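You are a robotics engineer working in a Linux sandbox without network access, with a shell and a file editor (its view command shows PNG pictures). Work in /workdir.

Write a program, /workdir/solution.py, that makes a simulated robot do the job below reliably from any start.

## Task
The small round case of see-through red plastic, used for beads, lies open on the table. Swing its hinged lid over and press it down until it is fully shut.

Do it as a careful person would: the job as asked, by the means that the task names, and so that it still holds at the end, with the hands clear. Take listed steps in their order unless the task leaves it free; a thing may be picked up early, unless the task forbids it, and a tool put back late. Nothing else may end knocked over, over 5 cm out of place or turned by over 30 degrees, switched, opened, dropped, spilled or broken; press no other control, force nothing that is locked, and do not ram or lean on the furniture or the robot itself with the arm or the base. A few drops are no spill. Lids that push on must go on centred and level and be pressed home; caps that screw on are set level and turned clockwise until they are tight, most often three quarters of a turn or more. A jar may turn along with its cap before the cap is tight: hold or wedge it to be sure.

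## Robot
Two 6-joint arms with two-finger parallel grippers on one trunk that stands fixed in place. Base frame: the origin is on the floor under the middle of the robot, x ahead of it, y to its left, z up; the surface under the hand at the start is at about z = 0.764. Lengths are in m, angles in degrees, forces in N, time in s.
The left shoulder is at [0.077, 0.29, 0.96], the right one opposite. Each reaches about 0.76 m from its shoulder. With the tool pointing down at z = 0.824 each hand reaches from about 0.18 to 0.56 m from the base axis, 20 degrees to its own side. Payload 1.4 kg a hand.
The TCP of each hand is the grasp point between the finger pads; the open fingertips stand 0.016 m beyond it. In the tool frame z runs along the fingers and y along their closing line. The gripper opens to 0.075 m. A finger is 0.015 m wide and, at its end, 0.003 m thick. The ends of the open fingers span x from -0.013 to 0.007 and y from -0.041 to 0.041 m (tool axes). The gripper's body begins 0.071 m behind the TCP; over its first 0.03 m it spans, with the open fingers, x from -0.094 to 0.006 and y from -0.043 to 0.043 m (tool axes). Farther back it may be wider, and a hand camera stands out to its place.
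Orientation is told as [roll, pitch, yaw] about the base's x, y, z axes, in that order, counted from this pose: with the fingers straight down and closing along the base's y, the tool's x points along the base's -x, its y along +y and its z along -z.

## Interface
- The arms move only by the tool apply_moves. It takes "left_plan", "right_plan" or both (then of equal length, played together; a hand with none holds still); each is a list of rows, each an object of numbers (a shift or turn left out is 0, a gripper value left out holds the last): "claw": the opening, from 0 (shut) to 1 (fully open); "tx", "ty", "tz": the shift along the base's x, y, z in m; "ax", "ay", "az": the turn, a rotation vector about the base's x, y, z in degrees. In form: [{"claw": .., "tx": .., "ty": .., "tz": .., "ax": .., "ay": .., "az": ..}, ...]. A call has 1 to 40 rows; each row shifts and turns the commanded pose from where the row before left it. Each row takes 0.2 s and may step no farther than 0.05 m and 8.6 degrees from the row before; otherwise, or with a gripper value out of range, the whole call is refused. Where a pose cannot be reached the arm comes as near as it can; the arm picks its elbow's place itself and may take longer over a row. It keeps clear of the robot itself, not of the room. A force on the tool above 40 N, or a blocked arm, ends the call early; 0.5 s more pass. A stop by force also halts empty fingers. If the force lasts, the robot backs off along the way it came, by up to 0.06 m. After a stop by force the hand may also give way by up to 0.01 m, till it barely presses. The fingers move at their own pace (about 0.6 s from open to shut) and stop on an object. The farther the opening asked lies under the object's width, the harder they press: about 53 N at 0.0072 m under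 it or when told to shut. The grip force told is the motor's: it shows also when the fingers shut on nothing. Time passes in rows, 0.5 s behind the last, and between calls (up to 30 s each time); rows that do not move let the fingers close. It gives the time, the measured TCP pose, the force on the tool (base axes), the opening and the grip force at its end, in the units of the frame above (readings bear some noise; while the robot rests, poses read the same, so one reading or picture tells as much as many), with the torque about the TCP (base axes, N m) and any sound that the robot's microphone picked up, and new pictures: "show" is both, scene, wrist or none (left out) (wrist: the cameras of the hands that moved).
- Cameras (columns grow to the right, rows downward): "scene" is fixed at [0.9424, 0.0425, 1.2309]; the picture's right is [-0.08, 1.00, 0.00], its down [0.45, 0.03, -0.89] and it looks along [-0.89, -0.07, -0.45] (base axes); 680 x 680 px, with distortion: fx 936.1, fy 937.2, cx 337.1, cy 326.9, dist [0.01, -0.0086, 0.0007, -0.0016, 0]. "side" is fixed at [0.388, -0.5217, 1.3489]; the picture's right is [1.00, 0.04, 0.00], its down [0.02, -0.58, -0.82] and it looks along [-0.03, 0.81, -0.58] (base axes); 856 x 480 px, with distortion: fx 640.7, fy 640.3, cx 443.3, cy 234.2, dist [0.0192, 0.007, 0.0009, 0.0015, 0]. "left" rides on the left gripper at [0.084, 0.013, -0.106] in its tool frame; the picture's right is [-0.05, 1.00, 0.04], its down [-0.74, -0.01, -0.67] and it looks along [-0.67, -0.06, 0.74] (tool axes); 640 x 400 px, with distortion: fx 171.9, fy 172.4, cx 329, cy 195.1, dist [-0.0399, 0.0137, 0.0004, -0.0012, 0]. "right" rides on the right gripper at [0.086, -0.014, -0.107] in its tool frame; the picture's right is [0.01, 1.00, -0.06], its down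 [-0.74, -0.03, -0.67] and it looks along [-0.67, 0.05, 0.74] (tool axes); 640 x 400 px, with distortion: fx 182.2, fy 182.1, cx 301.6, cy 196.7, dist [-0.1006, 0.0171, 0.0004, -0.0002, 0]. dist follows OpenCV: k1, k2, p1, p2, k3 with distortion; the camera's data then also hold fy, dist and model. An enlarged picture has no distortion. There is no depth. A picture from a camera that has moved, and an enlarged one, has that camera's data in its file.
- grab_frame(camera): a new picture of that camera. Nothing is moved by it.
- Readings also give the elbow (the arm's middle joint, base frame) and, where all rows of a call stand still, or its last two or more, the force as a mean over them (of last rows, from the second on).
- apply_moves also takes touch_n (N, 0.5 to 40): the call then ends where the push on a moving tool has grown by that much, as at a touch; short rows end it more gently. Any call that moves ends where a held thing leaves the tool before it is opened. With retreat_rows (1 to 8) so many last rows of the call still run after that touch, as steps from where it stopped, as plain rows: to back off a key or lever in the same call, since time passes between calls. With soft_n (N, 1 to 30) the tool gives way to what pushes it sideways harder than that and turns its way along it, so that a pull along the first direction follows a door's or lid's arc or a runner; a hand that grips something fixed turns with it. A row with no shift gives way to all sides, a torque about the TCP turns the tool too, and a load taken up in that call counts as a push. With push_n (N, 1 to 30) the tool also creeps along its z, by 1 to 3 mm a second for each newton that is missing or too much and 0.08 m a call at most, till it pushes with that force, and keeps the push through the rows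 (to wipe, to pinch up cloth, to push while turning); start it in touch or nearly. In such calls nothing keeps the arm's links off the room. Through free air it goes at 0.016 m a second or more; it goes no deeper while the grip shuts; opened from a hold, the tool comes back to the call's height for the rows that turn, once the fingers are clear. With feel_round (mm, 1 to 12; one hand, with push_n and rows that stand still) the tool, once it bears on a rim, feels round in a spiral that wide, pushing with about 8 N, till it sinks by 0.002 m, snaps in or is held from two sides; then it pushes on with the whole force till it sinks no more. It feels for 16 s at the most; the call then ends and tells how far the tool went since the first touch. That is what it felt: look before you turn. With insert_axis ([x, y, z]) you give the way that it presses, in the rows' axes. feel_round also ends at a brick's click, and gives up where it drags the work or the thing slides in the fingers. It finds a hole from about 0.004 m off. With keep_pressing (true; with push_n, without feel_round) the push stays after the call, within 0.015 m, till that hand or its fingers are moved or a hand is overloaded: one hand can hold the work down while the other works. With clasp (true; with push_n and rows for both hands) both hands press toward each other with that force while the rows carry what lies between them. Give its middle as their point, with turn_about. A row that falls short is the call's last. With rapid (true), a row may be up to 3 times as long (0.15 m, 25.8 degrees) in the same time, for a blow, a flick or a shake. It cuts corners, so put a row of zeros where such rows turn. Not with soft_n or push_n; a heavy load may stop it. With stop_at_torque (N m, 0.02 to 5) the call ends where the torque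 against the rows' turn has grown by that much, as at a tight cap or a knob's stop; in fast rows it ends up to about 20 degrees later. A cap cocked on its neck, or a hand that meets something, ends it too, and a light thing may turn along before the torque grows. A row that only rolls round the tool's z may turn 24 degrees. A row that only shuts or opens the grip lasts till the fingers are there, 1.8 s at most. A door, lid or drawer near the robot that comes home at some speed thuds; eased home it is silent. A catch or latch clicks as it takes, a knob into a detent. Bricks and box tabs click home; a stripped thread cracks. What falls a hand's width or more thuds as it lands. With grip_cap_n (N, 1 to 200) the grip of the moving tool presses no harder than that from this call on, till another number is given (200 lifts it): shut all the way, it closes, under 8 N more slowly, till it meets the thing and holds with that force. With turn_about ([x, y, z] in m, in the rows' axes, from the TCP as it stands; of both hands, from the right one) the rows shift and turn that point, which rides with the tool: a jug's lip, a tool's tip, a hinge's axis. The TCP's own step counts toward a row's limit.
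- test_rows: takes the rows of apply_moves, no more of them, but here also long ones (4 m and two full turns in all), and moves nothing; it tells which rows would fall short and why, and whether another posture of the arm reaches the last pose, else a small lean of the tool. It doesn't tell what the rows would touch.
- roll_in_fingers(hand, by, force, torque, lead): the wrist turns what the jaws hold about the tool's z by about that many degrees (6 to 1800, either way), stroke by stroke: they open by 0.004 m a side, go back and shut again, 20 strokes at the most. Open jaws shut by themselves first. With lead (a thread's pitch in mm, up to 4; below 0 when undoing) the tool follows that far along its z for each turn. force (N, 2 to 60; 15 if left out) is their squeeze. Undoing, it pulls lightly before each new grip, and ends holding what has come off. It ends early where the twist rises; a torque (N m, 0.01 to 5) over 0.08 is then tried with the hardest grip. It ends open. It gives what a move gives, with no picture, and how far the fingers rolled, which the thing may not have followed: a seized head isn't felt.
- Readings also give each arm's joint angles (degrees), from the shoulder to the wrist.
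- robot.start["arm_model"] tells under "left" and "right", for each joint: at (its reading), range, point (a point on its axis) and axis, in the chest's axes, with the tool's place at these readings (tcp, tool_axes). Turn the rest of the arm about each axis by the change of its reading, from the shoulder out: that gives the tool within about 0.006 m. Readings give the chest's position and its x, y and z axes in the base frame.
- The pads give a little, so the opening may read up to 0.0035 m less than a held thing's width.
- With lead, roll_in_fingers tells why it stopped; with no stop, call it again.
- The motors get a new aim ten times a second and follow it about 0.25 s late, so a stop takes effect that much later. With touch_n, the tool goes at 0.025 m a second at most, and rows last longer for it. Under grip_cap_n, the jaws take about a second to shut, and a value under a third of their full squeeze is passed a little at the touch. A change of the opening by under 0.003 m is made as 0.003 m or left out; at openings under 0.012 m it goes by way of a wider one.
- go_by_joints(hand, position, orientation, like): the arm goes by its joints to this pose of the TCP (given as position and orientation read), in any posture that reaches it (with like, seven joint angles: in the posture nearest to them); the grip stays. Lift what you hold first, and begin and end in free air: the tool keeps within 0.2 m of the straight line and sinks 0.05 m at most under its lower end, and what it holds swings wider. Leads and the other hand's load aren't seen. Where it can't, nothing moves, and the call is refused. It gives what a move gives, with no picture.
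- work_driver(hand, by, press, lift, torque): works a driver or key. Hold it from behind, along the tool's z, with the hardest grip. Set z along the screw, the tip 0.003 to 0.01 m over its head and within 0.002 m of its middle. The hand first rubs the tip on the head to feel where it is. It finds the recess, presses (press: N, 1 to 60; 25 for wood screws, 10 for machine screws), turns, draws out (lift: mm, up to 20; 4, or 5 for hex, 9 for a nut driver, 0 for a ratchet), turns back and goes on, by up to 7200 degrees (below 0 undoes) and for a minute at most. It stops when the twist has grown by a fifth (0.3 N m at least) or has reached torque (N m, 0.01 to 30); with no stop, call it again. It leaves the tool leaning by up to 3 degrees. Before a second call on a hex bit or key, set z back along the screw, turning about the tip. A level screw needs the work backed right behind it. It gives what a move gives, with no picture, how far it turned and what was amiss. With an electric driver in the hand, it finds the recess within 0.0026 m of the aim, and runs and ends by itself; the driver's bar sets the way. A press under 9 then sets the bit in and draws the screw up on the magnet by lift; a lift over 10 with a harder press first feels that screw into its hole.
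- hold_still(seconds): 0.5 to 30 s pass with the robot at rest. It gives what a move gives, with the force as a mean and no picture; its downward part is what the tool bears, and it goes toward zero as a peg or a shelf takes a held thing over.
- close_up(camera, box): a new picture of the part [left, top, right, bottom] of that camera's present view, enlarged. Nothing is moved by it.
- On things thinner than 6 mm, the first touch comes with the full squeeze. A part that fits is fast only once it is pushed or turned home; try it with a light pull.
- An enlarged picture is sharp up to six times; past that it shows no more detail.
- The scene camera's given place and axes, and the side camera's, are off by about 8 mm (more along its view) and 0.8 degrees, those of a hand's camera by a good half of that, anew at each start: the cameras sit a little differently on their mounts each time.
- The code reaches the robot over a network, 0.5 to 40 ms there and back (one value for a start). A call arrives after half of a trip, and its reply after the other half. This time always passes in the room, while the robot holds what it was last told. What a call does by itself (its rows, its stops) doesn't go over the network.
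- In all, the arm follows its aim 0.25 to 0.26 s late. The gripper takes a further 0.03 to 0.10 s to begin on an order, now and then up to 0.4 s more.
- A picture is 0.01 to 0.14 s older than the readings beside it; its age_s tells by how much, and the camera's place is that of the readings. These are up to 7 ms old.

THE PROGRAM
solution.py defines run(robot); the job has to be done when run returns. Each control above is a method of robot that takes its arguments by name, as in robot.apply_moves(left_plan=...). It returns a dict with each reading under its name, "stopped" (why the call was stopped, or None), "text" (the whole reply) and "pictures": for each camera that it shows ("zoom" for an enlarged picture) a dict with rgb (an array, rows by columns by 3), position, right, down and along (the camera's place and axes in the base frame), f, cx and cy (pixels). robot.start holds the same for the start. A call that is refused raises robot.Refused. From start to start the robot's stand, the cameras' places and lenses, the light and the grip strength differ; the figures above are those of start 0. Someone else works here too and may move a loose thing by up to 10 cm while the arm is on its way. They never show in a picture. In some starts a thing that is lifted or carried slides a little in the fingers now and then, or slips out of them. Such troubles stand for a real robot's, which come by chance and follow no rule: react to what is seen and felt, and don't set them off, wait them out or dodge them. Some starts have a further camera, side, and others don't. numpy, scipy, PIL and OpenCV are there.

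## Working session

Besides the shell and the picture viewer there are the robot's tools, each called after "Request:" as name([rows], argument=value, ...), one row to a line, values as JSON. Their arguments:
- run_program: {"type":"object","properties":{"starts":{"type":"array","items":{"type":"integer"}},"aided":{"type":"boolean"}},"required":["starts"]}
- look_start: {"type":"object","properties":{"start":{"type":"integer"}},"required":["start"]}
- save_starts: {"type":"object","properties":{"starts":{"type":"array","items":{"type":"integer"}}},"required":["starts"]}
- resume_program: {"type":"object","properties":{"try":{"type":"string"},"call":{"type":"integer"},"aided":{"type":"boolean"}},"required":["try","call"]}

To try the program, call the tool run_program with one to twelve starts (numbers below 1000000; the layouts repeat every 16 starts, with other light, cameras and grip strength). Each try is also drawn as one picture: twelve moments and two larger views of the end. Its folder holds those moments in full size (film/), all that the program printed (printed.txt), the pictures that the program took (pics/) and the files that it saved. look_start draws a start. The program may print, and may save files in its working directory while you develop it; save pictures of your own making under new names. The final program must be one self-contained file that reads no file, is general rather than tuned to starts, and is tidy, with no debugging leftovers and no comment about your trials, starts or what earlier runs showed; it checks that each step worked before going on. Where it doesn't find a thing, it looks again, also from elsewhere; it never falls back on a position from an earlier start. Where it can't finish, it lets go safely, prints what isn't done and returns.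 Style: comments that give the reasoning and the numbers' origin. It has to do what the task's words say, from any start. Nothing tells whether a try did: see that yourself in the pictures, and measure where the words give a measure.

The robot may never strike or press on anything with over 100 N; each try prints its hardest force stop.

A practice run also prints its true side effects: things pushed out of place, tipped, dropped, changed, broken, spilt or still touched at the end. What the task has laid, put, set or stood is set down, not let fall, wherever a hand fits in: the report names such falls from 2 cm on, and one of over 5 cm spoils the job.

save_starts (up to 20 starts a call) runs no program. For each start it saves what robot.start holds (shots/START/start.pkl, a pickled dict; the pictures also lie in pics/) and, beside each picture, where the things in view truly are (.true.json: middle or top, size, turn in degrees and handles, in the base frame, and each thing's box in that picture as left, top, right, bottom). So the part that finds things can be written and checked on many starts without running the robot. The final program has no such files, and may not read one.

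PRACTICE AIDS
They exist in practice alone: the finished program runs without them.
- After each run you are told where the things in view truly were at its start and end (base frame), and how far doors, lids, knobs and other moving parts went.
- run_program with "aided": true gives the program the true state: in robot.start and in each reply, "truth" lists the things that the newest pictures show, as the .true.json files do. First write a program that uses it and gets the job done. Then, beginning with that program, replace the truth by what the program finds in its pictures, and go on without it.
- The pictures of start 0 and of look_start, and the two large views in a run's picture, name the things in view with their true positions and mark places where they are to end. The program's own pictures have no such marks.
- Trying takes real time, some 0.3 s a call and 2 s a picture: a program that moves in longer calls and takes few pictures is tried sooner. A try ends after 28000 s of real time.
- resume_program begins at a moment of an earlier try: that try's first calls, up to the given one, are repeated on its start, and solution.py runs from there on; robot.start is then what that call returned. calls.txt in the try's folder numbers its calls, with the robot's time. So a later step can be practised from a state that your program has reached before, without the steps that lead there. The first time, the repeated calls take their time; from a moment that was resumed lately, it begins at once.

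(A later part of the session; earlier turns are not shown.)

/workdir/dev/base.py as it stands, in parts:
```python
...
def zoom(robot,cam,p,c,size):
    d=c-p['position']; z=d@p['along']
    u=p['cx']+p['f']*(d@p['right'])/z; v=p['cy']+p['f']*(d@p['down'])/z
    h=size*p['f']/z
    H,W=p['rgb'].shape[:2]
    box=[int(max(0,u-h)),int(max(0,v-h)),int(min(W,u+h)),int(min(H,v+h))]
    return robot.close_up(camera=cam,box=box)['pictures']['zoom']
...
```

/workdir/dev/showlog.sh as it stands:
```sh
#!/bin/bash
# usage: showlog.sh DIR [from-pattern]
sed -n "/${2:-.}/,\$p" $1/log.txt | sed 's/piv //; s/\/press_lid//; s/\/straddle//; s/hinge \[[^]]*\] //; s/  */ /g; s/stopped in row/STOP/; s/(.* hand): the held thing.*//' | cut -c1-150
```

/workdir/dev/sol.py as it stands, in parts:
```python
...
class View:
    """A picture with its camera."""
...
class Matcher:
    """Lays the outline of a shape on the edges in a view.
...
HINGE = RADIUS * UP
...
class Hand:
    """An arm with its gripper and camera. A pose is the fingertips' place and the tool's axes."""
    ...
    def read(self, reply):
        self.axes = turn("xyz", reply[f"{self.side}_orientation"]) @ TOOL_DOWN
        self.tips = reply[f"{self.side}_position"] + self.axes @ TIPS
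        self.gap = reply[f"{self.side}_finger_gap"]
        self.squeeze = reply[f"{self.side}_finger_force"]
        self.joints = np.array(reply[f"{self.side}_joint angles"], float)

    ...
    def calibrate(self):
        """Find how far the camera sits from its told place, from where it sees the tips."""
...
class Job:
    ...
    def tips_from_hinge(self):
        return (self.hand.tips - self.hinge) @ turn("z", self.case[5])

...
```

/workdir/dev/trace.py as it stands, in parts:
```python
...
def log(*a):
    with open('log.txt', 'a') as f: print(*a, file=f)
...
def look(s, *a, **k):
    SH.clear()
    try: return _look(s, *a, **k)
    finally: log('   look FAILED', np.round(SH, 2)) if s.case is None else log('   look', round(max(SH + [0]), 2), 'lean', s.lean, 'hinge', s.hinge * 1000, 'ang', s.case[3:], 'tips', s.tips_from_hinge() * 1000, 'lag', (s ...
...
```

```bash
cd /workdir && cat > dev/data.py <<'E'
import sys,pickle,json,glob,re,os; sys.path.insert(0,'dev')
from sol import *
from PIL import Image
np.set_printoptions(precision=1,suppress=True,linewidth=220)
V=lambda s:np.array(re.split(r'[ ,]+',s.strip()),float)
class R: pass
def load(d):
    """calibration snap and look snaps of a run, rebuilt from its pictures and log"""
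    n=int(d.split('start')[1]); r=R(); r.start=pickle.load(open(f'shots/{n}/start.pkl','rb'))
    L=open(d+'/log.txt').read().splitlines()
    side={'l':'left','r':'right'}[[l for l in L if l.startswith('approach')][0].split()[1]]
    h=Hand(r,side); out=[]; looks=[]; gap=lid=None
    for l in L:
        if (m:=re.search(r'gap (\S+) \S+ lid (\S+)',l)): gap,lid=float(m[1]),float(m[2])
        if l.startswith('   look'):
            if 'FAILED' in l: break
            looks.append(dict(gap=gap,lid=lid,hinge=V(re.search(r'hinge \[(.*?)\]',l)[1])/1000,ang=V(re.search(r'ang \[(.*?)\]',l)[1])))
    for f,k in zip(sorted(glob.glob(d+'/pics/*zoom.png')),looks[:1]+looks):
        p=json.load(open(f[:-3]+'json')); p['rgb']=np.array(Image.open(f).convert('RGB')); v=View(p)
        axes=v.axes@h.camera_axes.T; tips=v.position-axes@h.camera_place
        out.append(dict(k,pic=p,tips=tips,axes=axes,err=None,side=side))
    return out
def hand_of(s):
    h=Hand.__new__(Hand); h.tips,h.axes,h.gap=s['tips'],s['axes'],s['gap']; h.camera_error=None
    def cu(*a):
        v=View(s['pic'])
        if h.camera_error is not None and s['err'] is None: v.position=v.position-h.axes@h.camera_error
        return v
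    h.close_up=cu; return h
SH=[]; _f=Matcher.fit
def fit(s,*a):
    r=_f(s,*a); SH.append(r); return r
Matcher.fit=fit
E
cat > dev/tcal.py <<'E'
from data import *
import time
for d in sorted(sum((glob.glob(f'runs/{p}*') for p in sys.argv[1:]),[]),key=lambda d:d[9:]):
    s=load(d)[0]; h=hand_of(s); SH.clear(); t=time.time()
    try: h.calibrate()
    except Setback: h.camera_error=np.zeros(3)*np.nan
    print(d[5:],s['side'][0],h.camera_error*1000,[round(float(x[1]),2) for x in SH],f'{time.time()-t:.1f}s')
E
python dev/tcal.py 008 009 011 012 013
```

```text
008_start17 l [-7.8  1.   2.4] [1.0] 0.1s
009_start17 l [-7.8  1.   2.3] [1.0] 0.1s
011_start17 l [-7.8  1.   2.4] [1.0] 0.1s
008_start18 r [-6.1 -5.  -0. ] [1.0] 0.1s
009_start18 r [-6.1 -5.  -0.1] [1.0] 0.1s
011_start18 r [-6.  -5.  -0.2] [1.0] 0.1s
008_start22 r [ 4.  -6.5 -8.2] [0.98] 0.1s
008_start25 l [-6.9 -0.9  5.7] [0.98] 0.1s
009_start25 l [-6.9 -0.9  5.7] [1.0] 0.1s
011_start25 l [-7.  -0.9  6. ] [1.0] 0.1s
008_start26 r [-0.6 -3.3  2. ] [0.98] 0.1s
009_start26 r [-0.6 -3.3  2. ] [1.0] 0.1s
009_start28 r [0.8 0.4 2.7] [1.0] 0.1s
011_start28 r [0.8 0.5 2.8] [0.98] 0.1s
008_start31 r [ 5.6  1.4 -1.8] [1.0] 0.1s
012_start32 r [-2.8  7.5  4.1] [1.0] 0.1s
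012_start33 r [ 0.1 -0.1 -2.3] [0.98] 0.1s
013_start33 r [ 0.1 -0.1 -2.3] [0.98] 0.1s
012_start34 r [ 6.1 -1.3 -7.4] [1.0] 0.1s
012_start35 l [0.3 2.2 2.5] [1.0] 0.1s
012_start36 r [ 7.6 -2.1 -4.1] [1.0] 0.1s
013_start36 r [ 7.6 -2.1 -4.2] [1.0] 0.1s
012_start37 r [-0.8 -2.7  4.6] [0.98] 0.1s
012_start38 r [ 2.4 -0.3 -3.7] [0.98] 0.1s
012_start39 r [-1.6  2.3  1.1] [0.98] 0.1s
```

```bash
cd /workdir && cat > dev/tlook.py <<'E'
from data import *
import time
verbose='-v' in sys.argv
for d in sorted(sum((glob.glob(f'runs/{p}*') for p in sys.argv[1:] if p!='-v'),[]),key=lambda d:d[9:]):
    S=load(d); h=hand_of(S[0]); h.calibrate(); o=[]; t=time.time(); sh=[]
    for prev,s in list(zip(S,S[1:]))[:7]:
        j=Job.__new__(Job); j.hand=hand_of(s); j.hand.camera_error=h.camera_error
        j.hinge=prev['hinge']; j.case=np.r_[j.hinge-HINGE,prev['ang'][:3],prev['lid']]; j.measured=j.case if prev is not S[0] else None; SH.clear()
        try: j.look()
        except Setback: o.append(np.nan); continue
        o.append(j.case[6]-s['lid']); sh.append(max(x[1] for x in SH))
        if verbose: print('   ',s['lid'],j.case[3:],j.tips_from_hinge()*1000,(j.hinge-s['hinge'])*1000,[(round(float(x[0][6])),round(float(x[1]),2)) for x in SH])
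    print(d[5:],np.array(o),round(min(sh),2),f'{(time.time()-t)/7:.1f}s')
E
python dev/tlook.py -v 012_start36 013_start36 013_start33; dev/showlog.sh runs/013_start36 hover | head -10; grep look runs/01[23]_start36/log.txt | cut -c6-100
```

```text
    130.0 [  0.1   2.2   0.  129.6] [-93.2 -12.  116.8] [-0.1  0.3  0.1] [(130, 0.93), (130, 0.93), (130, 0.9), (0, 0.72), (-2, 0.47), (135, 0.43)]
    130.0 [  0.4   2.2  -0.5 129.7] [ 1.6 -4.  65. ] [ 0.2 -0.4 -0. ] [(130, 0.91), (130, 0.91), (16, 0.41)]
    34.1 [ 1.4  2.1  0.1 34.7] [-28.3   0.6  81.9] [-0.2 -0.3 -0.1] [(35, 0.98), (35, 0.98), (35, 0.98)]
    34.1 [ 1.5  2.1 -0.1 34.7] [ 1.3  2.9 53.9] [-0.2 -0.2 -0. ] [(35, 0.96), (35, 0.96), (35, 0.96)]
    21.2 [ 1.4  2.2 -0.1 22. ] [ 2.5 -0.1  0.7] [-0.2 -0.1 -0.1] [(22, 0.91), (22, 0.91), (22, 0.91)]
    4.0 [ 0.8  1.8 -0.4  4.6] [  2.3  -1.3 -15.4] [-0.2 -0.1 -0. ] [(5, 0.92), (5, 0.93), (5, 0.92)]
    -0.0 [1.3 1.8 1.4 0.1] [-0.8 -2.4 -3.4] [-0.4  0.  -0.1] [(0, 0.91), (0, 0.92), (0, 0.92)]
013_start33 [-0.4 -0.3  0.6  0.6  0.8  0.6  0.1] 0.91 0.2s
    117.6 [ -0.9   4.2  -0.6 117.3] [-97.8  12.7 114.1] [10.3  3.4 -4.4] [(117, 0.93), (117, 0.94), (63, 0.66), (2, 0.57), (8, 0.66), (119, 0.34)]
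    117.6 [ -1.    3.9  -0.8 116.9] [ -6.  -10.   68.3] [10.   3.3 -5.1] [(117, 0.97), (117, 0.97), (117, 0.97)]
    65.0 [-0.1  3.9 -0.4 64.9] [-40.4  -2.1  85.1] [ 9.8  3.3 -5.2] [(65, 0.98), (65, 0.98), (65, 0.99)]
    65.0 [ 0.   3.8 -0.5 65.2] [-9.4 -1.9 57.9] [ 9.9  3.4 -5.1] [(65, 0.97), (65, 0.98), (65, 0.97)]
    33.8 [ 0.1  3.7 -0.9 34.8] [-6.7 -4.5  5.8] [ 9.9  3.4 -5. ] [(35, 0.95), (35, 0.94), (35, 0.94)]
    13.7 [ 0.5  3.7 -0.6 14.6] [ -8.2  -5.4 -12. ] [ 9.9  3.4 -5.1] [(15, 0.94), (15, 0.91), (15, 0.92)]
    -0.0 [0.7 3.3 1.8 0. ] [-13.7  -1.2  -0.4] [ 9.4  3.3 -5.8] [(0, 0.9), (0, 0.9), (0, 0.91)]
012_start36 [-0.3 -0.7 -0.1  0.2  1.   0.9  0. ] 0.91 0.2s
    117.6 [ -1.    4.2  -0.6 117.3] [-98.   12.7 114.1] [ 0.1 -0.1 -0.4] [(117, 0.94), (117, 0.94), (63, 0.66), (9, 0.63), (0, 0.68), (114, 0.34)]
    117.6 [ -1.1   3.9  -0.8 116.8] [ 4.  -6.5 65.1] [-0.3  0.2 -0.4] [(117, 0.97), (117, 0.97), (117, 0.97)]
    54.9 [-0.   3.7 -0.5 55.1] [-29.9   0.8  81.4] [-0.1 -0.2 -0.5] [(55, 0.98), (55, 0.98), (55, 0.98)]
    54.9 [ 0.   3.8 -0.7 55.2] [-0.3  2.2 54.8] [-0.1 -0.  -0.5] [(55, 0.99), (55, 0.99), (55, 0.99)]
    21.2 [ 0.4  3.8 -0.8 22.2] [ 2.  -1.2 -1.7] [-0.1 -0.1 -0.5] [(22, 0.95), (22, 0.95), (5, 0.45)]
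    4.2 [-0.1  3.7 -0.6  4.7] [  1.9  -1.9 -14. ] [-0.  -0.3 -0.5] [(5, 0.96), (26, 0.44), (5, 0.94)]
    -0.0 [-0.2  3.2  0.2  0.2] [-3.8 -2.4  0.3] [-0.1 -0.3 -0.5] [(0, 0.92), (0, 0.92), (0, 0.93)]
013_start36 [-0.3 -0.8  0.2  0.3  1.   0.5  0.2] 0.93 0.2s
hover r 21.6 [483.9 -28.7 902.5] F [0.5 0.9 2.7] gap 0.073 0.1 lid 54.9 [0.482, -0.023, 0.838] yaw -90.0 tilt 0 
 look 0.99 lean 35 ang [ 0.1 3.8 -0.7 55.2] tips [-0.5 2.4 54.4] lag [0.1 1.5 8.4]
sink_to r 24.5 [484.8 -30.8 846.3] F [4. 3.1 0.5] gap 0.073 0.1 lid 21.2 [0.482, -0.023, 0.838] yaw -90.0 tilt 0 
 look 0.95 lean 35 ang [ 0.3 3.8 -0.9 22.2] tips [ 2.1 -0.9 -1.5] lag [0.6 1.8 6.6]
sink_to r 25.8 [483.8 -29.7 833.6] F [-3. -2.3 2.4] gap 0.073 0.0 lid 4.2 [0.482, -0.023, 0.838] yaw -90.0 tilt 0 
 look 0.95 lean 35 ang [-0.4 3.5 -0.7 4.7] tips [ 2.1 -1.8 -14.4] lag [1.6 2.1 9.4]
bear_down r 26.9 [480.8 -29.7 830.5] F [-1.3 -0.7 1.3] gap 0.073 0.5 lid 4.2 [0.482, -0.024, 0.838] yaw -90.0 tilt 0 
bear_down r 28.3 [480.4 -29.8 829.3] F [-1.4 -1.5 5.9] gap 0.0732 0.8 lid 3.7 [0.482, -0.024, 0.838] yaw -90.0 tilt 0 
bear_down r 29.6 [480.3 -30.3 828.2] F [-0.8 -0.5 9. ] gap 0.0732 1.4 lid 3.4 [0.482, -0.024, 0.838] yaw -90.0 tilt 0 
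grip r 31.0 [480.7 -29.7 828.3] F [0.1 0.2 9.6] gap 0.07 11.0 lid -0.0 [0.482, -0.024, 0.838] yaw -90.0 tilt 0 click 
012_start36/log.txt:   look 0.94 lean 35 hinge [481.9 -34.  838.3] ang [ -1.    4.1  -0.6 117.3
012_start36/log.txt:   look 0.97 lean 35 hinge [479.1 -32.3 836.5] ang [ -1.    3.9  -0.8 116.9
012_start36/log.txt:   look 0.98 lean 35 hinge [479.1 -33.7 837.7] ang [-0.1  3.9 -0.4 65. ] ti
012_start36/log.txt:   look 0.97 lean 35 hinge [478.7 -34.3 837. ] ang [ 0.   3.8 -0.5 65.2] ti
012_start36/log.txt:   look 0.93 lean 35 hinge [477.2 -33.2 836.2] ang [ 0.1  3.8 -0.9 34.7] ti
012_start36/log.txt:   look 0.93 lean 35 hinge [476.3 -32.  836.8] ang [ 0.7  3.8 -0.4 14.5] ti
012_start36/log.txt:   look 0.92 lean 35 hinge [476.4 -36.  839.2] ang [0.7 3.3 1.8 0. ] tips [
013_start36/log.txt:   look 0.94 lean 35 hinge [492.1 -30.5 834. ] ang [ -1.    4.1  -0.6 117.3
013_start36/log.txt:   look 0.97 lean 35 hinge [489.1 -29.1 831.4] ang [ -0.9   3.9  -0.8 117. 
013_start36/log.txt:   look 0.98 lean 35 hinge [488.  -30.2 832.9] ang [-0.1  3.7 -0.4 55.1] ti
013_start36/log.txt:   look 0.99 lean 35 hinge [488.6 -31.1 831.9] ang [ 0.1  3.8 -0.7 55.2] ti
013_start36/log.txt:   look 0.95 lean 35 hinge [486.9 -29.9 831.6] ang [ 0.3  3.8 -0.9 22.2] ti
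013_start36/log.txt:   look 0.95 lean 35 hinge [486.  -27.8 831.8] ang [-0.4  3.5 -0.7  4.7] ti
013_start36/log.txt:   look 0.93 lean 35 hinge [485.7 -28.8 833.3] ang [-0.5  3.2  0.2  0.1] ti
```

```bash
cd /workdir && cat > dev/tjit.py <<'E'
from data import *
import time,copy
rng=np.random.default_rng(0); N=int(sys.argv[1]); bad=[0,0,0]; tot=[0,0]; t=time.time(); hyp=[]; wrong=[]; right=[]
def jit(s,dp):
    s=dict(s); p=s['pic']=dict(s['pic']); p['position']=np.array(p['position'])+s['axes']@dp
    p['rgb']=np.clip(p['rgb']+rng.normal(0,1,p['rgb'].shape),0,255); return s
for d in sorted(sum((glob.glob(f'runs/{p}*') for p in sys.argv[2:]),[]),key=lambda d:d[9:]):
    S=load(d); h=hand_of(S[0]); h.calibrate(); e0=h.camera_error
    for k in range(2*N):
        dp=rng.normal(0,0.0045,3).clip(-.015,.015)-e0; g=hand_of(jit(S[0],dp)); SH.clear(); tot[0]+=1
        try: g.calibrate(); e=np.linalg.norm(g.camera_error-e0-dp)
        except Setback: e=np.nan
        if not e<0.0015: bad[0]+=1; print(d[5:],'CAL',round(e*1000,1),round(max(x[1] for x in SH),2))
    for prev,s in list(zip(S,S[1:]))[:7]:
        for k in range(N):
            j=Job.__new__(Job); j.hand=hand_of(jit(s,np.zeros(3))); j.hand.camera_error=e0; first=prev is S[0]
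            j.hinge=prev['hinge']+rng.normal(0,0.012 if first else 0.002,3); j.case=np.r_[j.hinge-HINGE,prev['ang'][:3]*([0,0,1] if first else 1)+rng.normal(0,1,3),prev['lid']]; j.measured=None if first else j.case; SH.clear(); tot[1]+=1
            try: j.look(0.048) if first else j.look()
            except Setback: bad[1]+=1; print(d[5:],'NONE',s['lid'],[(round(float(x[0][6])),round(float(x[1]),2)) for x in SH]); continue
            if abs(j.case[6]-s['lid'])>2.5: bad[2]+=1; print(d[5:],'WRONG',s['lid'],[(round(float(x[0][6])),round(float(x[1]),2)) for x in SH])
            else:
                ok=[abs(x[0][6]-s['lid'])<2.5 and np.linalg.norm(x[0][:3]-j.case[:3])<0.004 for x in SH]
                if not first: hyp+=ok
                right.append(max(x[1] for x,o in zip(SH,ok) if o)); wrong+=[x[1] for x,o in zip(SH,ok) if not o and x[0][6]>-4]
print('cal bad',bad[0],'of',tot[0],'| look none',bad[1],'wrong',bad[2],'of',tot[1],'| hyp ok',round(np.mean(hyp),2),'right min',np.sort(right)[:3].round(2).tolist(),'wrong max',np.sort(wrong)[-5:].round(2).tolist(),f'{time.time()-t:.0f}s')
E
python dev/tjit.py 4 008 012
```

```text
012_start36 CAL 11.1 0.78
012_start36 WRONG 117.6 [(117, 0.94), (-42, 0.95), (117, 0.95), (9, 0.64), (0, 0.65), (9, 0.63)]
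cal bad 1 of 112 | look none 0 wrong 1 of 392 | hyp ok 0.92 right min [0.75, 0.76, 0.76] wrong max [0.73, 0.74, 0.74, 0.74, 0.75] 82s
```

```bash
cd /workdir && wc dev/sol.py && sed -n 1,330p dev/sol.py
```

```text
  645  3980 31873 dev/sol.py
"""Shut the round red bead case.

The case is a disc that stands loose on a flat of its rim. Its lid is a segment of the
disc, hinged at the top; it swings freely until it meets a stiff catch. A single finger
on the sloping lid would shove the light case away, so one open hand does the job:

1. Find the case by its outline, and then measure it against the fingertips with the
   hand's own camera, since the motors' readings are off by more than the rim allows.
2. Put one finger behind the lid and swing it over.
3. Come down astride the disc, one finger on the lid and one on the body, bear down and
   squeeze. The sideways forces cancel and the lid is pressed home.
4. Ease off, open, rise, and see in a picture that the lid is shut.

A case pose is [x, y, z, roll, pitch, yaw, lid]: the disc's middle (m), its turn and the
lid's opening (degrees). In the case's own axes x runs along the hinge, z up, and the
mouth faces -y.
"""
import contextlib
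import itertools

import cv2
import numpy as np
from scipy.spatial.transform import Rotation

# The case, as measured on its outline in enlarged pictures (m, degrees).
RADIUS = 0.0416
FOOT = 0.0363              # from the middle down to the flat that it stands on
MOUTH = 96.0               # arc of the rim that the lid covers
BODY_HALF = 0.0108         # half widths along the hinge
LID_HALF = 0.0130
LID_WIDEST = 130.0         # the hinge's end stop
LID_OVER = 75.0            # from here on the lid reaches well under a descending finger
LID_SHUT = 2.0             # half of the 4 degrees at which it rests on its catch

# The robot, from its description.
TABLE_Z = 0.764            # within 1 cm; it only tells the search where to begin
FULL_GAP = 0.075
TOOL_DOWN = np.diag([-1.0, 1.0, -1.0])      # the tool's axes at orientation [0, 0, 0]
TIPS = np.array([0.005, 0.0, 0.016])        # midway between the tips' lowest corners
# N m per radian, shoulder to wrist, from the arm's sag under load (the third is fixed).
STIFFNESS = np.array([80.0, 80.0, 80.0, 80.0, 10.0, 10.0, 10.0])
OUTWARD = {"left": 1.0, "right": -1.0}
UP = np.array([0.0, 0.0, 1.0])

# Heights of the fingertips over the hinge; the upright lid's top is at 0.062.
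TRAVEL = 0.105             # clears the lid even with a room camera's and the arm's errors
CLEAR = 0.080              # clears it once the hand's camera has measured the case
HOVER = 0.045              # just over a lid that has been swung over
SEAT = -0.017              # where tips WORK_GAP apart meet the rim, the lid on its catch
WEDGED = -0.024            # where fully open tips meet the rim of the shut case
# The way of the finger that swings the lid, as (behind, over) the hinge. Met lower than
# about 0.033, the lid doesn't turn in its hinge but rolls the case; the way keeps midway
# between that and the lid's top, as friction leaves the arm up to 0.008 off its aim.
SWING = ((0.03, 0.054), (0.0, 0.05), (-0.012, 0.046), (-0.022, 0.036), (-0.022, 0.012))
# The disc is wider than the grip. The wider the tips, the less a squeeze drives them up its
# rim; but at their end stops they would wedge on it, with nothing left to open by.
WORK_GAP = FULL_GAP - 0.002
# Steps of the squeeze as (downward load in N, gap). The lid has 0.003 to go and 0.002 more
# keep it pressed home; the load holds the tips down against four times as hard a squeeze.
PRESS = ((10, WORK_GAP - 0.005), (16, WORK_GAP - 0.009))


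class Setback(Exception):
    """A step didn't work out; the hand backs off and the job is taken up afresh."""


class LostHold(Setback):
    """The squeeze has vanished; the robot has stopped and taken its load off."""


def turn(axes, angles):
    return Rotation.from_euler(axes, angles, degrees=True).as_matrix()


def grid(*axes):
    return np.stack(np.meshgrid(*axes, indexing="ij"), -1).reshape(-1, len(axes))


def span(half, step):
    return np.arange(-half, half + step / 2, step)


# ---------------------------------------------------------------- outlines in pictures

class View:
    """A picture with its camera."""

    def __init__(self, picture):
        self.rgb = np.asarray(picture["rgb"], np.float32)
        self.size = np.array(self.rgb.shape[1::-1])
        self.position = np.array(picture["position"], float)
        self.axes = np.array([picture[k] for k in ("right", "down", "along")], float).T
        self.focal = np.array([picture["f"], picture.get("fy", picture["f"])], float)
        self.middle = np.array([picture["cx"], picture["cy"]], float)
        self.dist = picture.get("dist", (0.0, 0.0))
        # Red counts half: what shines through the plastic shows mostly in that channel.
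        self.colour = cv2.GaussianBlur(self.rgb, (0, 0), 1.0) * np.float32([0.5, 1, 1])

    def project(self, points):
        local = (np.asarray(points) - self.position) @ self.axes
        flat = local[..., :2] / np.maximum(local[..., 2:], 0.01)
        # The lens polynomial holds only within the picture; far outside it folds back.
        r2 = np.minimum((flat ** 2).sum(-1, keepdims=True),
                        ((0.6 * self.size / self.focal) ** 2).sum())
        return self.middle + self.focal * flat * (1 + self.dist[0] * r2 + self.dist[1] * r2 ** 2)

    def shows(self, pixels):
        return np.all((pixels >= 2) & (pixels < self.size - 3), axis=-1)

    def scale(self, point):
        """Pixels per metre at this point."""
        return self.focal[0] / max((point - self.position) @ self.axes[:, 2], 0.05)

    def edge_field(self, blur):
        """Edge directions as (cos, sin) of the doubled angle, spread over blur pixels.

        Every slope well over the grain (3 levels a pixel) counts alike, so that dark red
        on dark wood weighs as much as red on white.
        """
        dx, dy = (cv2.Sobel(self.colour, -1, *order) / 8 for order in ((1, 0), (0, 1)))
        xx, yy, xy = (dx * dx).sum(2), (dy * dy).sum(2), (dx * dy).sum(2)
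        field = np.dstack([xx - yy, 2 * xy]) / (xx + yy + 3 ** 2)[..., None]
        return cv2.GaussianBlur(field, (0, 0), blur)


def sample(image, pixels):
    return cv2.remap(image, pixels.astype(np.float32), None, cv2.INTER_LINEAR)


class Matcher:
    """Lays the outline of a shape on the edges in a view.

    shape(parameters) gives convex solids, each as an array of corners. Whatever falls
    within the outline of the solids in hiding is left out.
    """

    def __init__(self, view, shape, hiding=()):
        self.view, self.shape = view, shape
        self.hiding = [cv2.convexHull(view.project(s).astype(np.float32)) for s in hiding]

    def outline(self, parameters, spacing):
        """Evenly spaced outline points: their weights on the corners, places and normals."""
        solids = self.shape(parameters)
        corners = np.vstack(solids)
        pixels = self.view.project(corners).astype(np.float32)
        step = spacing * self.view.scale(corners.mean(0))
        firsts = np.cumsum([0] + [len(s) for s in solids])
        hulls = [a + cv2.convexHull(pixels[a:b], returnPoints=False).ravel()
                 for a, b in zip(firsts, firsts[1:])]
        unit = np.eye(len(corners))
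        weights, normals = [], []
        for hull in hulls:
            covers = [pixels[other] for other in hulls if other is not hull] + self.hiding
            after = np.roll(hull, -1)
            sides = pixels[after] - pixels[hull]
            lengths = np.linalg.norm(sides, axis=1)
            ends = np.cumsum(lengths)
            marks = np.arange(step / 2, ends[-1], step)
            on = np.searchsorted(ends, marks)
            back = ((ends[on] - marks) / lengths[on])[:, None]
            mix = back * unit[hull[on]] + (1 - back) * unit[after[on]]
            free = np.array([all(cv2.pointPolygonTest(c, at, False) < 0 for c in covers)
                             for at in (mix @ pixels).tolist()], bool)
            weights.append(mix[free])
            normals.append((sides[on, ::-1] * [1, -1] / lengths[on, None])[free])
        weights = np.vstack(weights)
        return weights, weights @ corners, np.vstack(normals)

    def scan(self, field, parameters, shifts, spacing):
        """The best score among these shifts of the shape, and the parameters so shifted."""
        _, points, normals = self.outline(parameters, spacing)
        if not len(points):
            return 0.0, parameters
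        found = sample(field, self.view.project(points + shifts[:, None]))
        wanted = np.c_[normals[:, 0] ** 2 - normals[:, 1] ** 2, 2 * normals.prod(1)]
        scores = (found * wanted).sum(2).mean(1)
        return scores.max(), np.r_[parameters[:3] + shifts[scores.argmax()], parameters[3:]]

    def nearest_edges(self, pixels, normals, reach):
        """How far along each normal a strong, near edge lies (pixels), and its contrast."""
        steps = span(np.ceil(reach) + 1, 0.5)
        lines = pixels[:, None] + steps[:, None] * normals[:, None]
        along = normals[:, None, ::-1] * [1, -1]
        profile = np.mean([sample(self.view.colour, lines + k * along) for k in (-2, 0, 2)], 0)
        rise = np.linalg.norm(profile[:, 4:] - profile[:, :-4], axis=2)
        peaks = rise[:, 1:-1] * (rise[:, 1:-1] >= np.maximum(rise[:, :-2], rise[:, 2:]))
        steps = steps[3:-3]
        best = (peaks * np.exp(-(steps / reach) ** 2)).argmax(1)
        return steps[best], peaks[np.arange(len(best)), best]

    def fit(self, start, spread, reaches):
        """Robust least squares from start, which is believed to within spread.

        Each round looks for edges within its reach (mm). Gives the parameters and the
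        share of the outline that has an edge within half a millimetre or one pixel; up
        to a third of it may lie outside the picture without counting against the fit.
        """
        parameters, spread = np.array(start, float), np.array(spread, float)
        for reach in reaches:
            weights, points, normals = self.outline(parameters, 0.002)
            pixels = self.view.project(points)
            seen = self.view.shows(pixels)
            if seen.sum() < 20:
                return parameters, 0.0
            weights, pixels, normals = weights[seen], pixels[seen], normals[seen]
            mm = self.view.scale(points.mean(0)) / 1000
            reach = max(reach * mm, 2.5)
            offsets, contrast = self.nearest_edges(pixels, normals, reach)
            nudged = [weights @ np.vstack(self.shape(parameters + nudge))
                      for nudge in np.diag(spread) / 1000]
            slopes = 1000 * ((self.view.project(nudged) - pixels) * normals).sum(2).T
            misses = offsets
            for _ in range(5):
                trust = contrast / (contrast + 15) / ((reach / 4) ** 2 + misses ** 2) / 2
                step = np.linalg.solve(slopes.T * trust @ slopes + np.eye(len(spread)),
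                                       slopes.T @ (trust * offsets) + (start - parameters) / spread)
                misses = offsets - slopes @ step
            parameters += step * spread
        met = (abs(misses) < max(mm / 2, 1)) & (contrast > 4)
        return parameters, met.sum() / max(seen.sum(), len(seen) * 2 / 3)


# ---------------------------------------------------------------- the case and the fingers

def disc_part(angles, half):
    """Corners of a part of the disc, from angles that run from the top toward the mouth."""
    angles = np.radians(angles)
    return np.array([[x, -RADIUS * np.sin(a), RADIUS * np.cos(a)]
                     for x in (-half, half) for a in angles])


FLAT = np.degrees(np.arccos(FOOT / RADIUS))
BODY = disc_part(np.r_[np.linspace(MOUTH, 180 - FLAT, 8), np.linspace(180 + FLAT, 360, 20)],
                 BODY_HALF)
LID = disc_part(np.linspace(0, MOUTH, 13), LID_HALF)
HINGE = RADIUS * UP
# The last 3 cm of a finger in tool axes, y counted from its inner face, as its outline
# shows in the hand's camera; STUMP covers the line where this piece is cut off.
FINGER = np.array([[0.005, 0, 0.016], [0.005, 0.0028, 0.016], [-0.006, 0, 0.016],
                   [-0.0236, 0, -0.004], [0.005, 0, -0.014], [0.005, 0.0082, -0.014]])
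STUMP = (FINGER[3:, None] + grid([0], [-0.003, 0.003], [-0.003, 0.003])).reshape(-1, 3)


def case_solids(pose):
    lid = (LID - HINGE) @ turn("x", -pose[6]).T + HINGE
    axes = turn("xyz", pose[3:6])
    return [part @ axes.T + pose[:3] for part in (BODY, lid)]


def is_red(view, pose):
    mask = np.zeros(view.rgb.shape[:2], np.uint8)
    for solid in case_solids(pose):
        cv2.fillConvexPoly(mask, cv2.convexHull(view.project(solid).astype(np.int32)), 1)
    red, green, blue, _ = cv2.mean(view.rgb, mask)
    return red > 1.4 * max(green, blue)


def find_case(view, guesses, shifts, hiding=()):
    """The pose of the case near one of the guesses, or None if the view doesn't show it."""
    guesses = [g for g in guesses if view.shows(view.project(g[:3] + HINGE + shifts)).any()]
    if not guesses:
        return None
    matcher = Matcher(view, case_solids, hiding)
    scale = np.median([view.scale(g[:3]) for g in guesses])
    # Edges are spread over about half of each search's step: 6 mm, then 3 mm.
    coarse, fine = view.edge_field(0.0025 * scale), view.edge_field(0.0015 * scale)
    near, still = grid(*[span(0.012, 0.003)] * 3), np.zeros((1, 3))
    hits = sorted((matcher.scan(coarse, g, shifts, 0.006) for g in guesses), key=lambda h: -h[0])
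    best, best_share = None, 0.7        # other round things fit up to two thirds of it
    for _, pose in hits[:12]:
        _, pose = matcher.scan(fine, pose, near, 0.004)
        _, pose = max((matcher.scan(fine, np.r_[pose[:6], lid], still, 0.004)
                       for lid in np.linspace(0, LID_WIDEST, 27)), key=lambda h: h[0])
        # The case stands upright; it may seem to lean by the camera's few degrees of error.
        pose, share = matcher.fit(pose, [0.03, 0.03, 0.03, 4, 4, 20, 20],
                                  (10, 8, 6, 6, 4, 3, 2, 2, 1.5, 1.5))
        if share > best_share and is_red(view, pose):
            best, best_share = pose, share
    return best


# ---------------------------------------------------------------- one arm

class Hand:
    """An arm with its gripper and camera. A pose is the fingertips' place and the tool's axes."""

    def __init__(self, robot, side):
        self.robot, self.side = robot, side
        self.read(robot.start)
        self.aim = self.tips, self.axes
        self.camera = View(robot.start["pictures"][side])
        self.camera_place = (self.camera.position - self.tips) @ self.axes
        self.camera_axes = self.axes.T @ self.camera.axes
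        self.camera_error = None
        self.clicked = False

    def read(self, reply):
        self.axes = turn("xyz", reply[f"{self.side}_orientation"]) @ TOOL_DOWN
        self.tips = reply[f"{self.side}_position"] + self.axes @ TIPS
        self.gap = reply[f"{self.side}_finger_gap"]
        self.squeeze = reply[f"{self.side}_finger_force"]
        self.joints = np.array(reply[f"{self.side}_joint angles"], float)

    def rows(self, poses, step, degrees):
        """Rows that lead from the present aim through these poses."""
        rows = []
        for (tips0, axes0), (tips1, axes1) in zip([self.aim] + poses, poses):
            shift = tips1 - tips0 - (axes1 - axes0) @ TIPS
            twist = Rotation.from_matrix(axes1 @ axes0.T).as_rotvec(degrees=True)
            count = 1 + int(max(np.linalg.norm(shift) / step, np.linalg.norm(twist) / degrees))
            values = (np.r_[shift, twist] / count).tolist()
            rows += [dict(zip(("tx", "ty", "tz", "ax", "ay", "az"), values))] * count
        return rows

    def reaches(self, poses):
        reply = self.robot.test_rows(**{f"{self.side}_plan": self.rows(poses, 1, 180)})
        return f"{self.side} hand would fall short" not in reply

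    def play(self, rows):
        for first in range(0, len(rows), 40):
            reply = self.robot.apply_moves(**{f"{self.side}_plan": rows[first:first + 40]})
            self.read(reply)
            self.clicked |= "click" in str(reply.get("heard"))
            stopped = reply["stopped"]
            if stopped:
                self.aim = self.tips, self.axes
                raise (LostHold if "left the tool" in stopped else Setback)(stopped)

    def move(self, *poses, speed=0.05):
        self.play(self.rows(list(poses), speed * 0.2, 6))
```

```bash
cd /workdir && sed -n 330,800p dev/sol.py
```

```text
        self.play(self.rows(list(poses), speed * 0.2, 6))
        self.aim = poses[-1]

    def confirm_aim(self):
        """Give the aim as an absolute pose, as a stop leaves it some millimetres uncertain."""
        tips, axes = self.aim
        angles = Rotation.from_matrix(axes @ TOOL_DOWN).as_euler("xyz", degrees=True)
        with contextlib.suppress(self.robot.Refused):
            self.read(self.robot.go_by_joints(
                hand=self.side, position=(tips - axes @ TIPS).tolist(),
                orientation=angles.tolist(), like=self.joints.tolist()))

    def grip(self, gap):
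        """Three rows outlast the 0.5 s that the gripper may take to begin."""
        self.play([{"claw": gap / FULL_GAP}] * 3)

    def release(self):
        """Take off load and squeeze at once; either one alone would run the tips along the rim."""
        rest = self.tips, self.axes
        rows = self.rows([rest], 0.049, 8.5)
        self.aim = rest
        self.play(rows + [{"claw": 1.0}] * 3)

    def forward(self, joints):
        """The pose at these joint angles, by the robot's own model of the arm."""
        model = self.robot.start["arm_model"][self.side]
        axes = np.array(model["tool_axes"]).T
        tips = model["tcp"] + axes @ TIPS
        for k in reversed(range(len(joints))):
            angle = np.radians(joints[k] - model["at"][k])
            about = Rotation.from_rotvec(np.multiply(model["axis"][k], angle)).as_matrix()
            tips, axes = about @ (tips - model["point"][k]) + model["point"][k], about @ axes
        chest = np.array(self.robot.start["chest axes"]).T
        return chest @ tips + self.robot.start["chest position"], chest @ axes

    def bear_down(self, force, spot):
        """Push straight down with this force (N), with the fingertips kept over the spot.

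        The joints are springs, so an aim straight under the tips would drag them sideways.
        Instead each joint is wound up by its own share of the load.
        """
        tips0, axes0 = self.forward(self.joints)
        levers = np.array([(self.forward(self.joints + nudge)[0] - tips0)[2] / np.radians(0.1)
                           for nudge in 0.1 * np.eye(len(self.joints))])
        tips1, axes1 = self.forward(self.joints - np.degrees(force * levers / STIFFNESS))
        self.move((np.r_[spot[:2], self.tips[2]] + tips1 - tips0, axes1 @ axes0.T @ self.axes),
                  speed=0.03)

    def fingers(self, part=FINGER):
        return [((part + [0, self.gap / 2, 0]) * [1, side, 1] - TIPS) @ self.axes.T + self.tips
                for side in (1, -1)]

    def close_up(self, middle, radius):
        """An enlarged view of that ball by the hand's camera."""
        self.camera.position = self.tips + self.axes @ self.camera_place
        self.camera.axes = self.axes @ self.camera_axes
        half = min(radius * self.camera.scale(middle), self.camera.size.min() / 2)
        centre = np.clip(self.camera.project(middle), half, self.camera.size - half)
        box = np.r_[centre - half, centre + half].astype(int).tolist()
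        view = View(self.robot.close_up(camera=self.side, box=box)["pictures"]["zoom"])
        if self.camera_error is not None:
            view.position -= self.axes @ self.camera_error
        return view

    def calibrate(self):
        """Find how far the camera sits from its told place, from where it sees the tips."""
        view = self.close_up(self.tips, 0.055)
        matcher = Matcher(view, lambda shift: [finger + shift for finger in self.fingers()],
                          self.fingers(STUMP))
        field = view.edge_field(0.0008 * view.scale(self.tips))
        # Four times the 4.5 mm by which such a camera is usually off.
        _, shift = matcher.scan(field, np.zeros(3), grid(*[span(0.018, 0.0015)] * 3), 0.002)
        matcher = Matcher(view, matcher.shape, [stump + shift for stump in self.fingers(STUMP)])
        shift, share = matcher.fit(shift, [0.01] * 3, (2, 1.5, 1, 1))
        if share < 0.75:
            raise Setback("the fingertips don't show clearly in the hand's camera")
        self.camera_error = shift @ self.axes


# ---------------------------------------------------------------- the job

class Job:
    def __init__(self, robot):
        self.robot = robot
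        self.hands = {side: Hand(robot, side) for side in OUTWARD}
        # Each search goes on with the next outlook, so that a misleading one isn't repeated.
        self.outlooks = [(name,) for name in ("scene", "side") if name in robot.start["pictures"]]
        self.outlooks += [(side, *post) for post in ((0.36, 0.12, 35), (0.28, 0.22, 20))
                          for side in OUTWARD]
        self.next_outlooks = itertools.cycle(self.outlooks)
        self.hand = None        # the hand at work
        self.facing = None      # +1 or -1: its fingers point along the case's x, or against it
        self.lean = None        # of its fingers from straight down (degrees)
        self.case = None        # the case's pose as last seen; None while it is to be found
        self.hinge = None       # where the hand's readings put the hinge's middle
        self.measured = None    # the last pose that a close look gave
        self.latched = False    # the catch has clicked, or has had the hardest squeeze

    def pose(self, back, across, height):
        """The hand's pose with its tips that far back from, across and over the hinge."""
        return (self.hinge + turn("z", self.case[5]) @ [-self.facing * back, across, height],
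                turn("xyz", self.case[3:6]) @ turn("yz", [-self.lean, 90 - 90 * self.facing])
                @ TOOL_DOWN)

    def tips_from_hinge(self):
        return (self.hand.tips - self.hinge) @ turn("z", self.case[5])

    def overview(self, camera, ahead=None, aside=None, lean=None):
        """A view of the table by one of the room's cameras, or by a hand's from high up."""
        if camera not in self.hands:
            return View(self.robot.grab_frame(camera=camera)["pictures"][camera])
        self.clear_way(camera)
        spot = np.array([ahead, OUTWARD[camera] * aside, TABLE_Z + 0.21])
        self.hands[camera].move((spot, turn("y", -lean) @ TOOL_DOWN), speed=0.15)
        return self.hands[camera].close_up(np.r_[ahead + 0.1, spot[1], TABLE_Z + FOOT], 0.2)

    def locate(self):
        """Search all the table that the arms reach, for a case turned any way."""
        yaws, lid = np.arange(-180, 180, 20), LID_WIDEST - 8
        if self.measured is not None:
            # A nearly shut case looks alike from both ends, so its last heading decides.
            yaws, lid = self.measured[5] + span(80, 20), self.measured[6]
        guesses = grid(0.48 + span(0.18, 0.09), span(0.36, 0.09), [TABLE_Z + FOOT],
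                       [0], [0], yaws, [lid])
        shifts = grid(span(0.045, 0.006), span(0.045, 0.006), span(0.015, 0.015))
        for outlook in itertools.islice(self.next_outlooks, len(self.outlooks)):
            view = self.overview(*outlook)
            case = find_case(view, guesses, shifts)
            if case is not None:
                # From afar the table's height tells the distance better than the size does.
                ray = case[:3] - view.position
                case[:3] = view.position + ray * (TABLE_Z + FOOT - view.position[2]) / ray[2]
                case[3:5] = 0
                self.case, self.hinge = case, case[:3] + HINGE
                return
        raise Setback("no camera shows the case standing on the table")

    def clear_way(self, side):
        """Put the other hand high up in front of its own shoulder."""
        other = next(hand for hand in self.hands.values() if hand.side != side)
        spot = np.array([0.28, OUTWARD[other.side] * 0.28, TABLE_Z + 0.23])
        if np.linalg.norm(other.aim[0] - spot) > 0.02:
            other.move((spot, TOOL_DOWN), speed=0.15)

    def choose_lean(self, hand):
        """Lean as little as lets this hand reach all the work with 1 cm to spare, if it can.

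        It faces along the hinge with its fingers in the disc's plane. From 35 degrees of
        lean on, its camera has a good view of the disc's face.
        """
        shoulder = self.robot.start["arm_model"][hand.side]["point"][0]
        self.facing = np.sign((self.hinge - shoulder) @ turn("z", self.case[5])[:, 0])
        corners = ((0, CLEAR), (0, SEAT - 0.01), (-0.065, 0.01), (-0.065, CLEAR))
        for self.lean in (35, 42, 50, 58):
            if hand.reaches([self.pose(-0.01, *corner) for corner in corners]):
                return True
        return False

    def choose_hand(self):
        """The nearer of the hands that reach the case."""
        for side in sorted(OUTWARD, key=lambda s: -OUTWARD[s] * self.hinge[1]):
            self.clear_way(side)
            if self.choose_lean(self.hands[side]):
                self.hand = self.hands[side]
                return
        self.case = None
        raise Setback("neither hand reaches the case")

    def look(self, doubt=0.018):
        """Measure the case anew with the hand's camera, within doubt (m) of where it was."""
        hand = self.hand
        view = hand.close_up(self.hinge - 0.02 * UP, 0.07 + doubt)
        # Against a dark ground a far camera misses the lid, and may mistake the mouth's end.
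        ends = (0, 180) if self.measured is None else (0,)
        guesses = [np.r_[self.hinge - HINGE, self.case[3:]] + [0, 0, 0, 0, 0, end + yaw, 0]
                   for end in ends for yaw in (0, -15, 15)]
        case = find_case(view, guesses, grid(*[span(doubt, 0.006)] * 3), hand.fingers())
        self.case = case
        if case is None:
            raise Setback("the case is no longer where it was seen")
        # The case's seeming lean is the error in the hand's read orientation; taken out,
        # the way from the tips to the hinge is the one that the arm truly has to go.
        axes = turn("xyz", case[3:6])
        way = (case[:3] + axes @ HINGE - hand.tips) @ axes
        self.measured, self.hinge = case, hand.tips + turn("z", case[5]) @ way

    def look_again(self):
        """With the fingers around the lid, the hand can't follow a case that has been moved."""
        before = self.hinge
        self.look()
        if np.linalg.norm((self.hinge - before)[:2]) > 0.012:
            raise Setback("the case has shifted under the hand")

    def approach(self):
        """Stop short of the case: from right over it the hand's camera would look past it."""
        self.hand.move(self.pose(0.09, 0, TRAVEL), speed=0.15)
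        self.hand.confirm_aim()
        # The grip steps by 0.003 at least, so it gets to its width from a narrower one.
        for gap in (WORK_GAP - 0.005, WORK_GAP):
            self.hand.grip(gap)
        if self.hand.camera_error is None:
            self.hand.calibrate()
        self.look(doubt=0.048)
        if not self.choose_lean(self.hand):
            raise Setback("the case stands beyond this hand's reach")

    def swing_lid(self):
        """Lower the open hand astride the lid, and draw its rear finger over the hinge."""
        way = np.array(SWING) - [WORK_GAP / 2, 0]
        self.hand.move(self.pose(0, way[0, 0], CLEAR), self.pose(0, *way[0]), speed=0.08)
        self.look_again()
        self.hand.move(*[self.pose(0, *point) for point in way], speed=0.025)
        self.hand.move(self.pose(0, way[-1, 0], CLEAR), self.pose(0.03, 0, CLEAR), speed=0.08)
        self.look()
        if self.case[6] > LID_OVER:
            raise Setback(f"the lid swung only to {self.case[6]:.0f} degrees")

    def hover(self):
        self.hand.move(self.pose(0, 0, CLEAR), self.pose(0, 0, HOVER))
        self.look_again()

    def sink_to(self, height):
        """Go on down over the hinge. Friction keeps a sinking arm a steady way behind its aim."""
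        tips, axes = self.pose(0, 0, height)
        self.hand.move((tips + self.hand.aim[0] - self.hand.tips, axes), speed=0.03)
        self.look_again()

    def straddle(self):
        """Set the tips on lid and body; on its way the one finger lowers the lid to its catch."""
        self.hand.clicked = False
        self.sink_to(0.0)
        self.sink_to(SEAT)
        along, across, height = self.tips_from_hinge()
        if abs(along) > 0.6 * BODY_HALF or abs(across) > 0.008 or height > SEAT + 0.012:
            raise Setback("the fingertips didn't land on the middle of the rim")

    def press_lid(self):
        """Bear down and squeeze until the catch clicks."""
        hand, spot, firm = self.hand, self.hand.tips, False
        # The lid's snap can take the squeeze off as well as a slip; the click tells which.
        with contextlib.suppress(LostHold):
            for load in (3, 6):
                hand.bear_down(load, spot)
            for load, gap in PRESS:
                hand.bear_down(load, spot)
                hand.grip(gap)
                if hand.clicked:
                    break
            else:
                firm = hand.squeeze > 35        # well over the 25 N of a stiff catch
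            hand.bear_down(6, spot)             # what a single row can unwind
        self.latched = hand.clicked or firm
        print("The catch clicked." if hand.clicked else "No click was heard.")

    def let_go(self):
        """Open, and rise just enough to see that the case stays behind."""
        hand = self.hand
        for _ in range(3):
            hand.release()
            tips, axes = hand.aim
            hand.move((tips + 0.03 * UP, axes), speed=0.03)
            self.look()
            if self.tips_from_hinge()[2] > WEDGED + 0.004:
                return
            # It hangs wedged between the tips: set it down, and squeeze them up off its rim.
            hand.move((tips - 0.008 * UP, axes), speed=0.02)
            with contextlib.suppress(LostHold):
                hand.grip(PRESS[-1][1])
        raise Setback("the case sticks between the open fingers")

    def is_shut(self):
        """The last degree or two in the catch don't show for sure, so the click has to agree."""
        return self.latched and self.case[6] < LID_SHUT

    def attempt(self):
        if self.case is None:
            self.locate()
        self.choose_hand()
        self.approach()
        if self.case[6] > LID_OVER:
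            self.swing_lid()
        self.hover()
        if not self.is_shut():
            self.straddle()
            self.press_lid()
            self.let_go()
        if not self.is_shut():
            raise Setback(f"the lid isn't home yet (seen at {self.case[6]:.1f} degrees)")

    def withdraw(self):
        """Take any load off, open, rise clear of the case and draw back from it."""
        hand, self.hand = self.hand, None
        if hand is None:
            return
        try:
            hand.release()
            high = np.r_[hand.tips[:2], self.hinge[2] + TRAVEL]
            hand.move((high, hand.axes),
                      (high + [-0.08, 0.05 * OUTWARD[hand.side], 0.02], hand.axes), speed=0.1)
        except (Setback, self.robot.Refused) as trouble:
            print(f"The {hand.side} hand couldn't draw back: {trouble}")


def run(robot):
    job = Job(robot)
    for _ in range(6):
        try:
            job.attempt()
        except (Setback, robot.Refused) as trouble:
            print(f"Setback: {trouble}")
            job.withdraw()
        else:
            job.withdraw()
            print(f"Done: the lid is shut (seen at {job.case[6]:.1f} degrees).")
            return
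    print("Not done: the lid of the bead case was not seen to be shut.")
```

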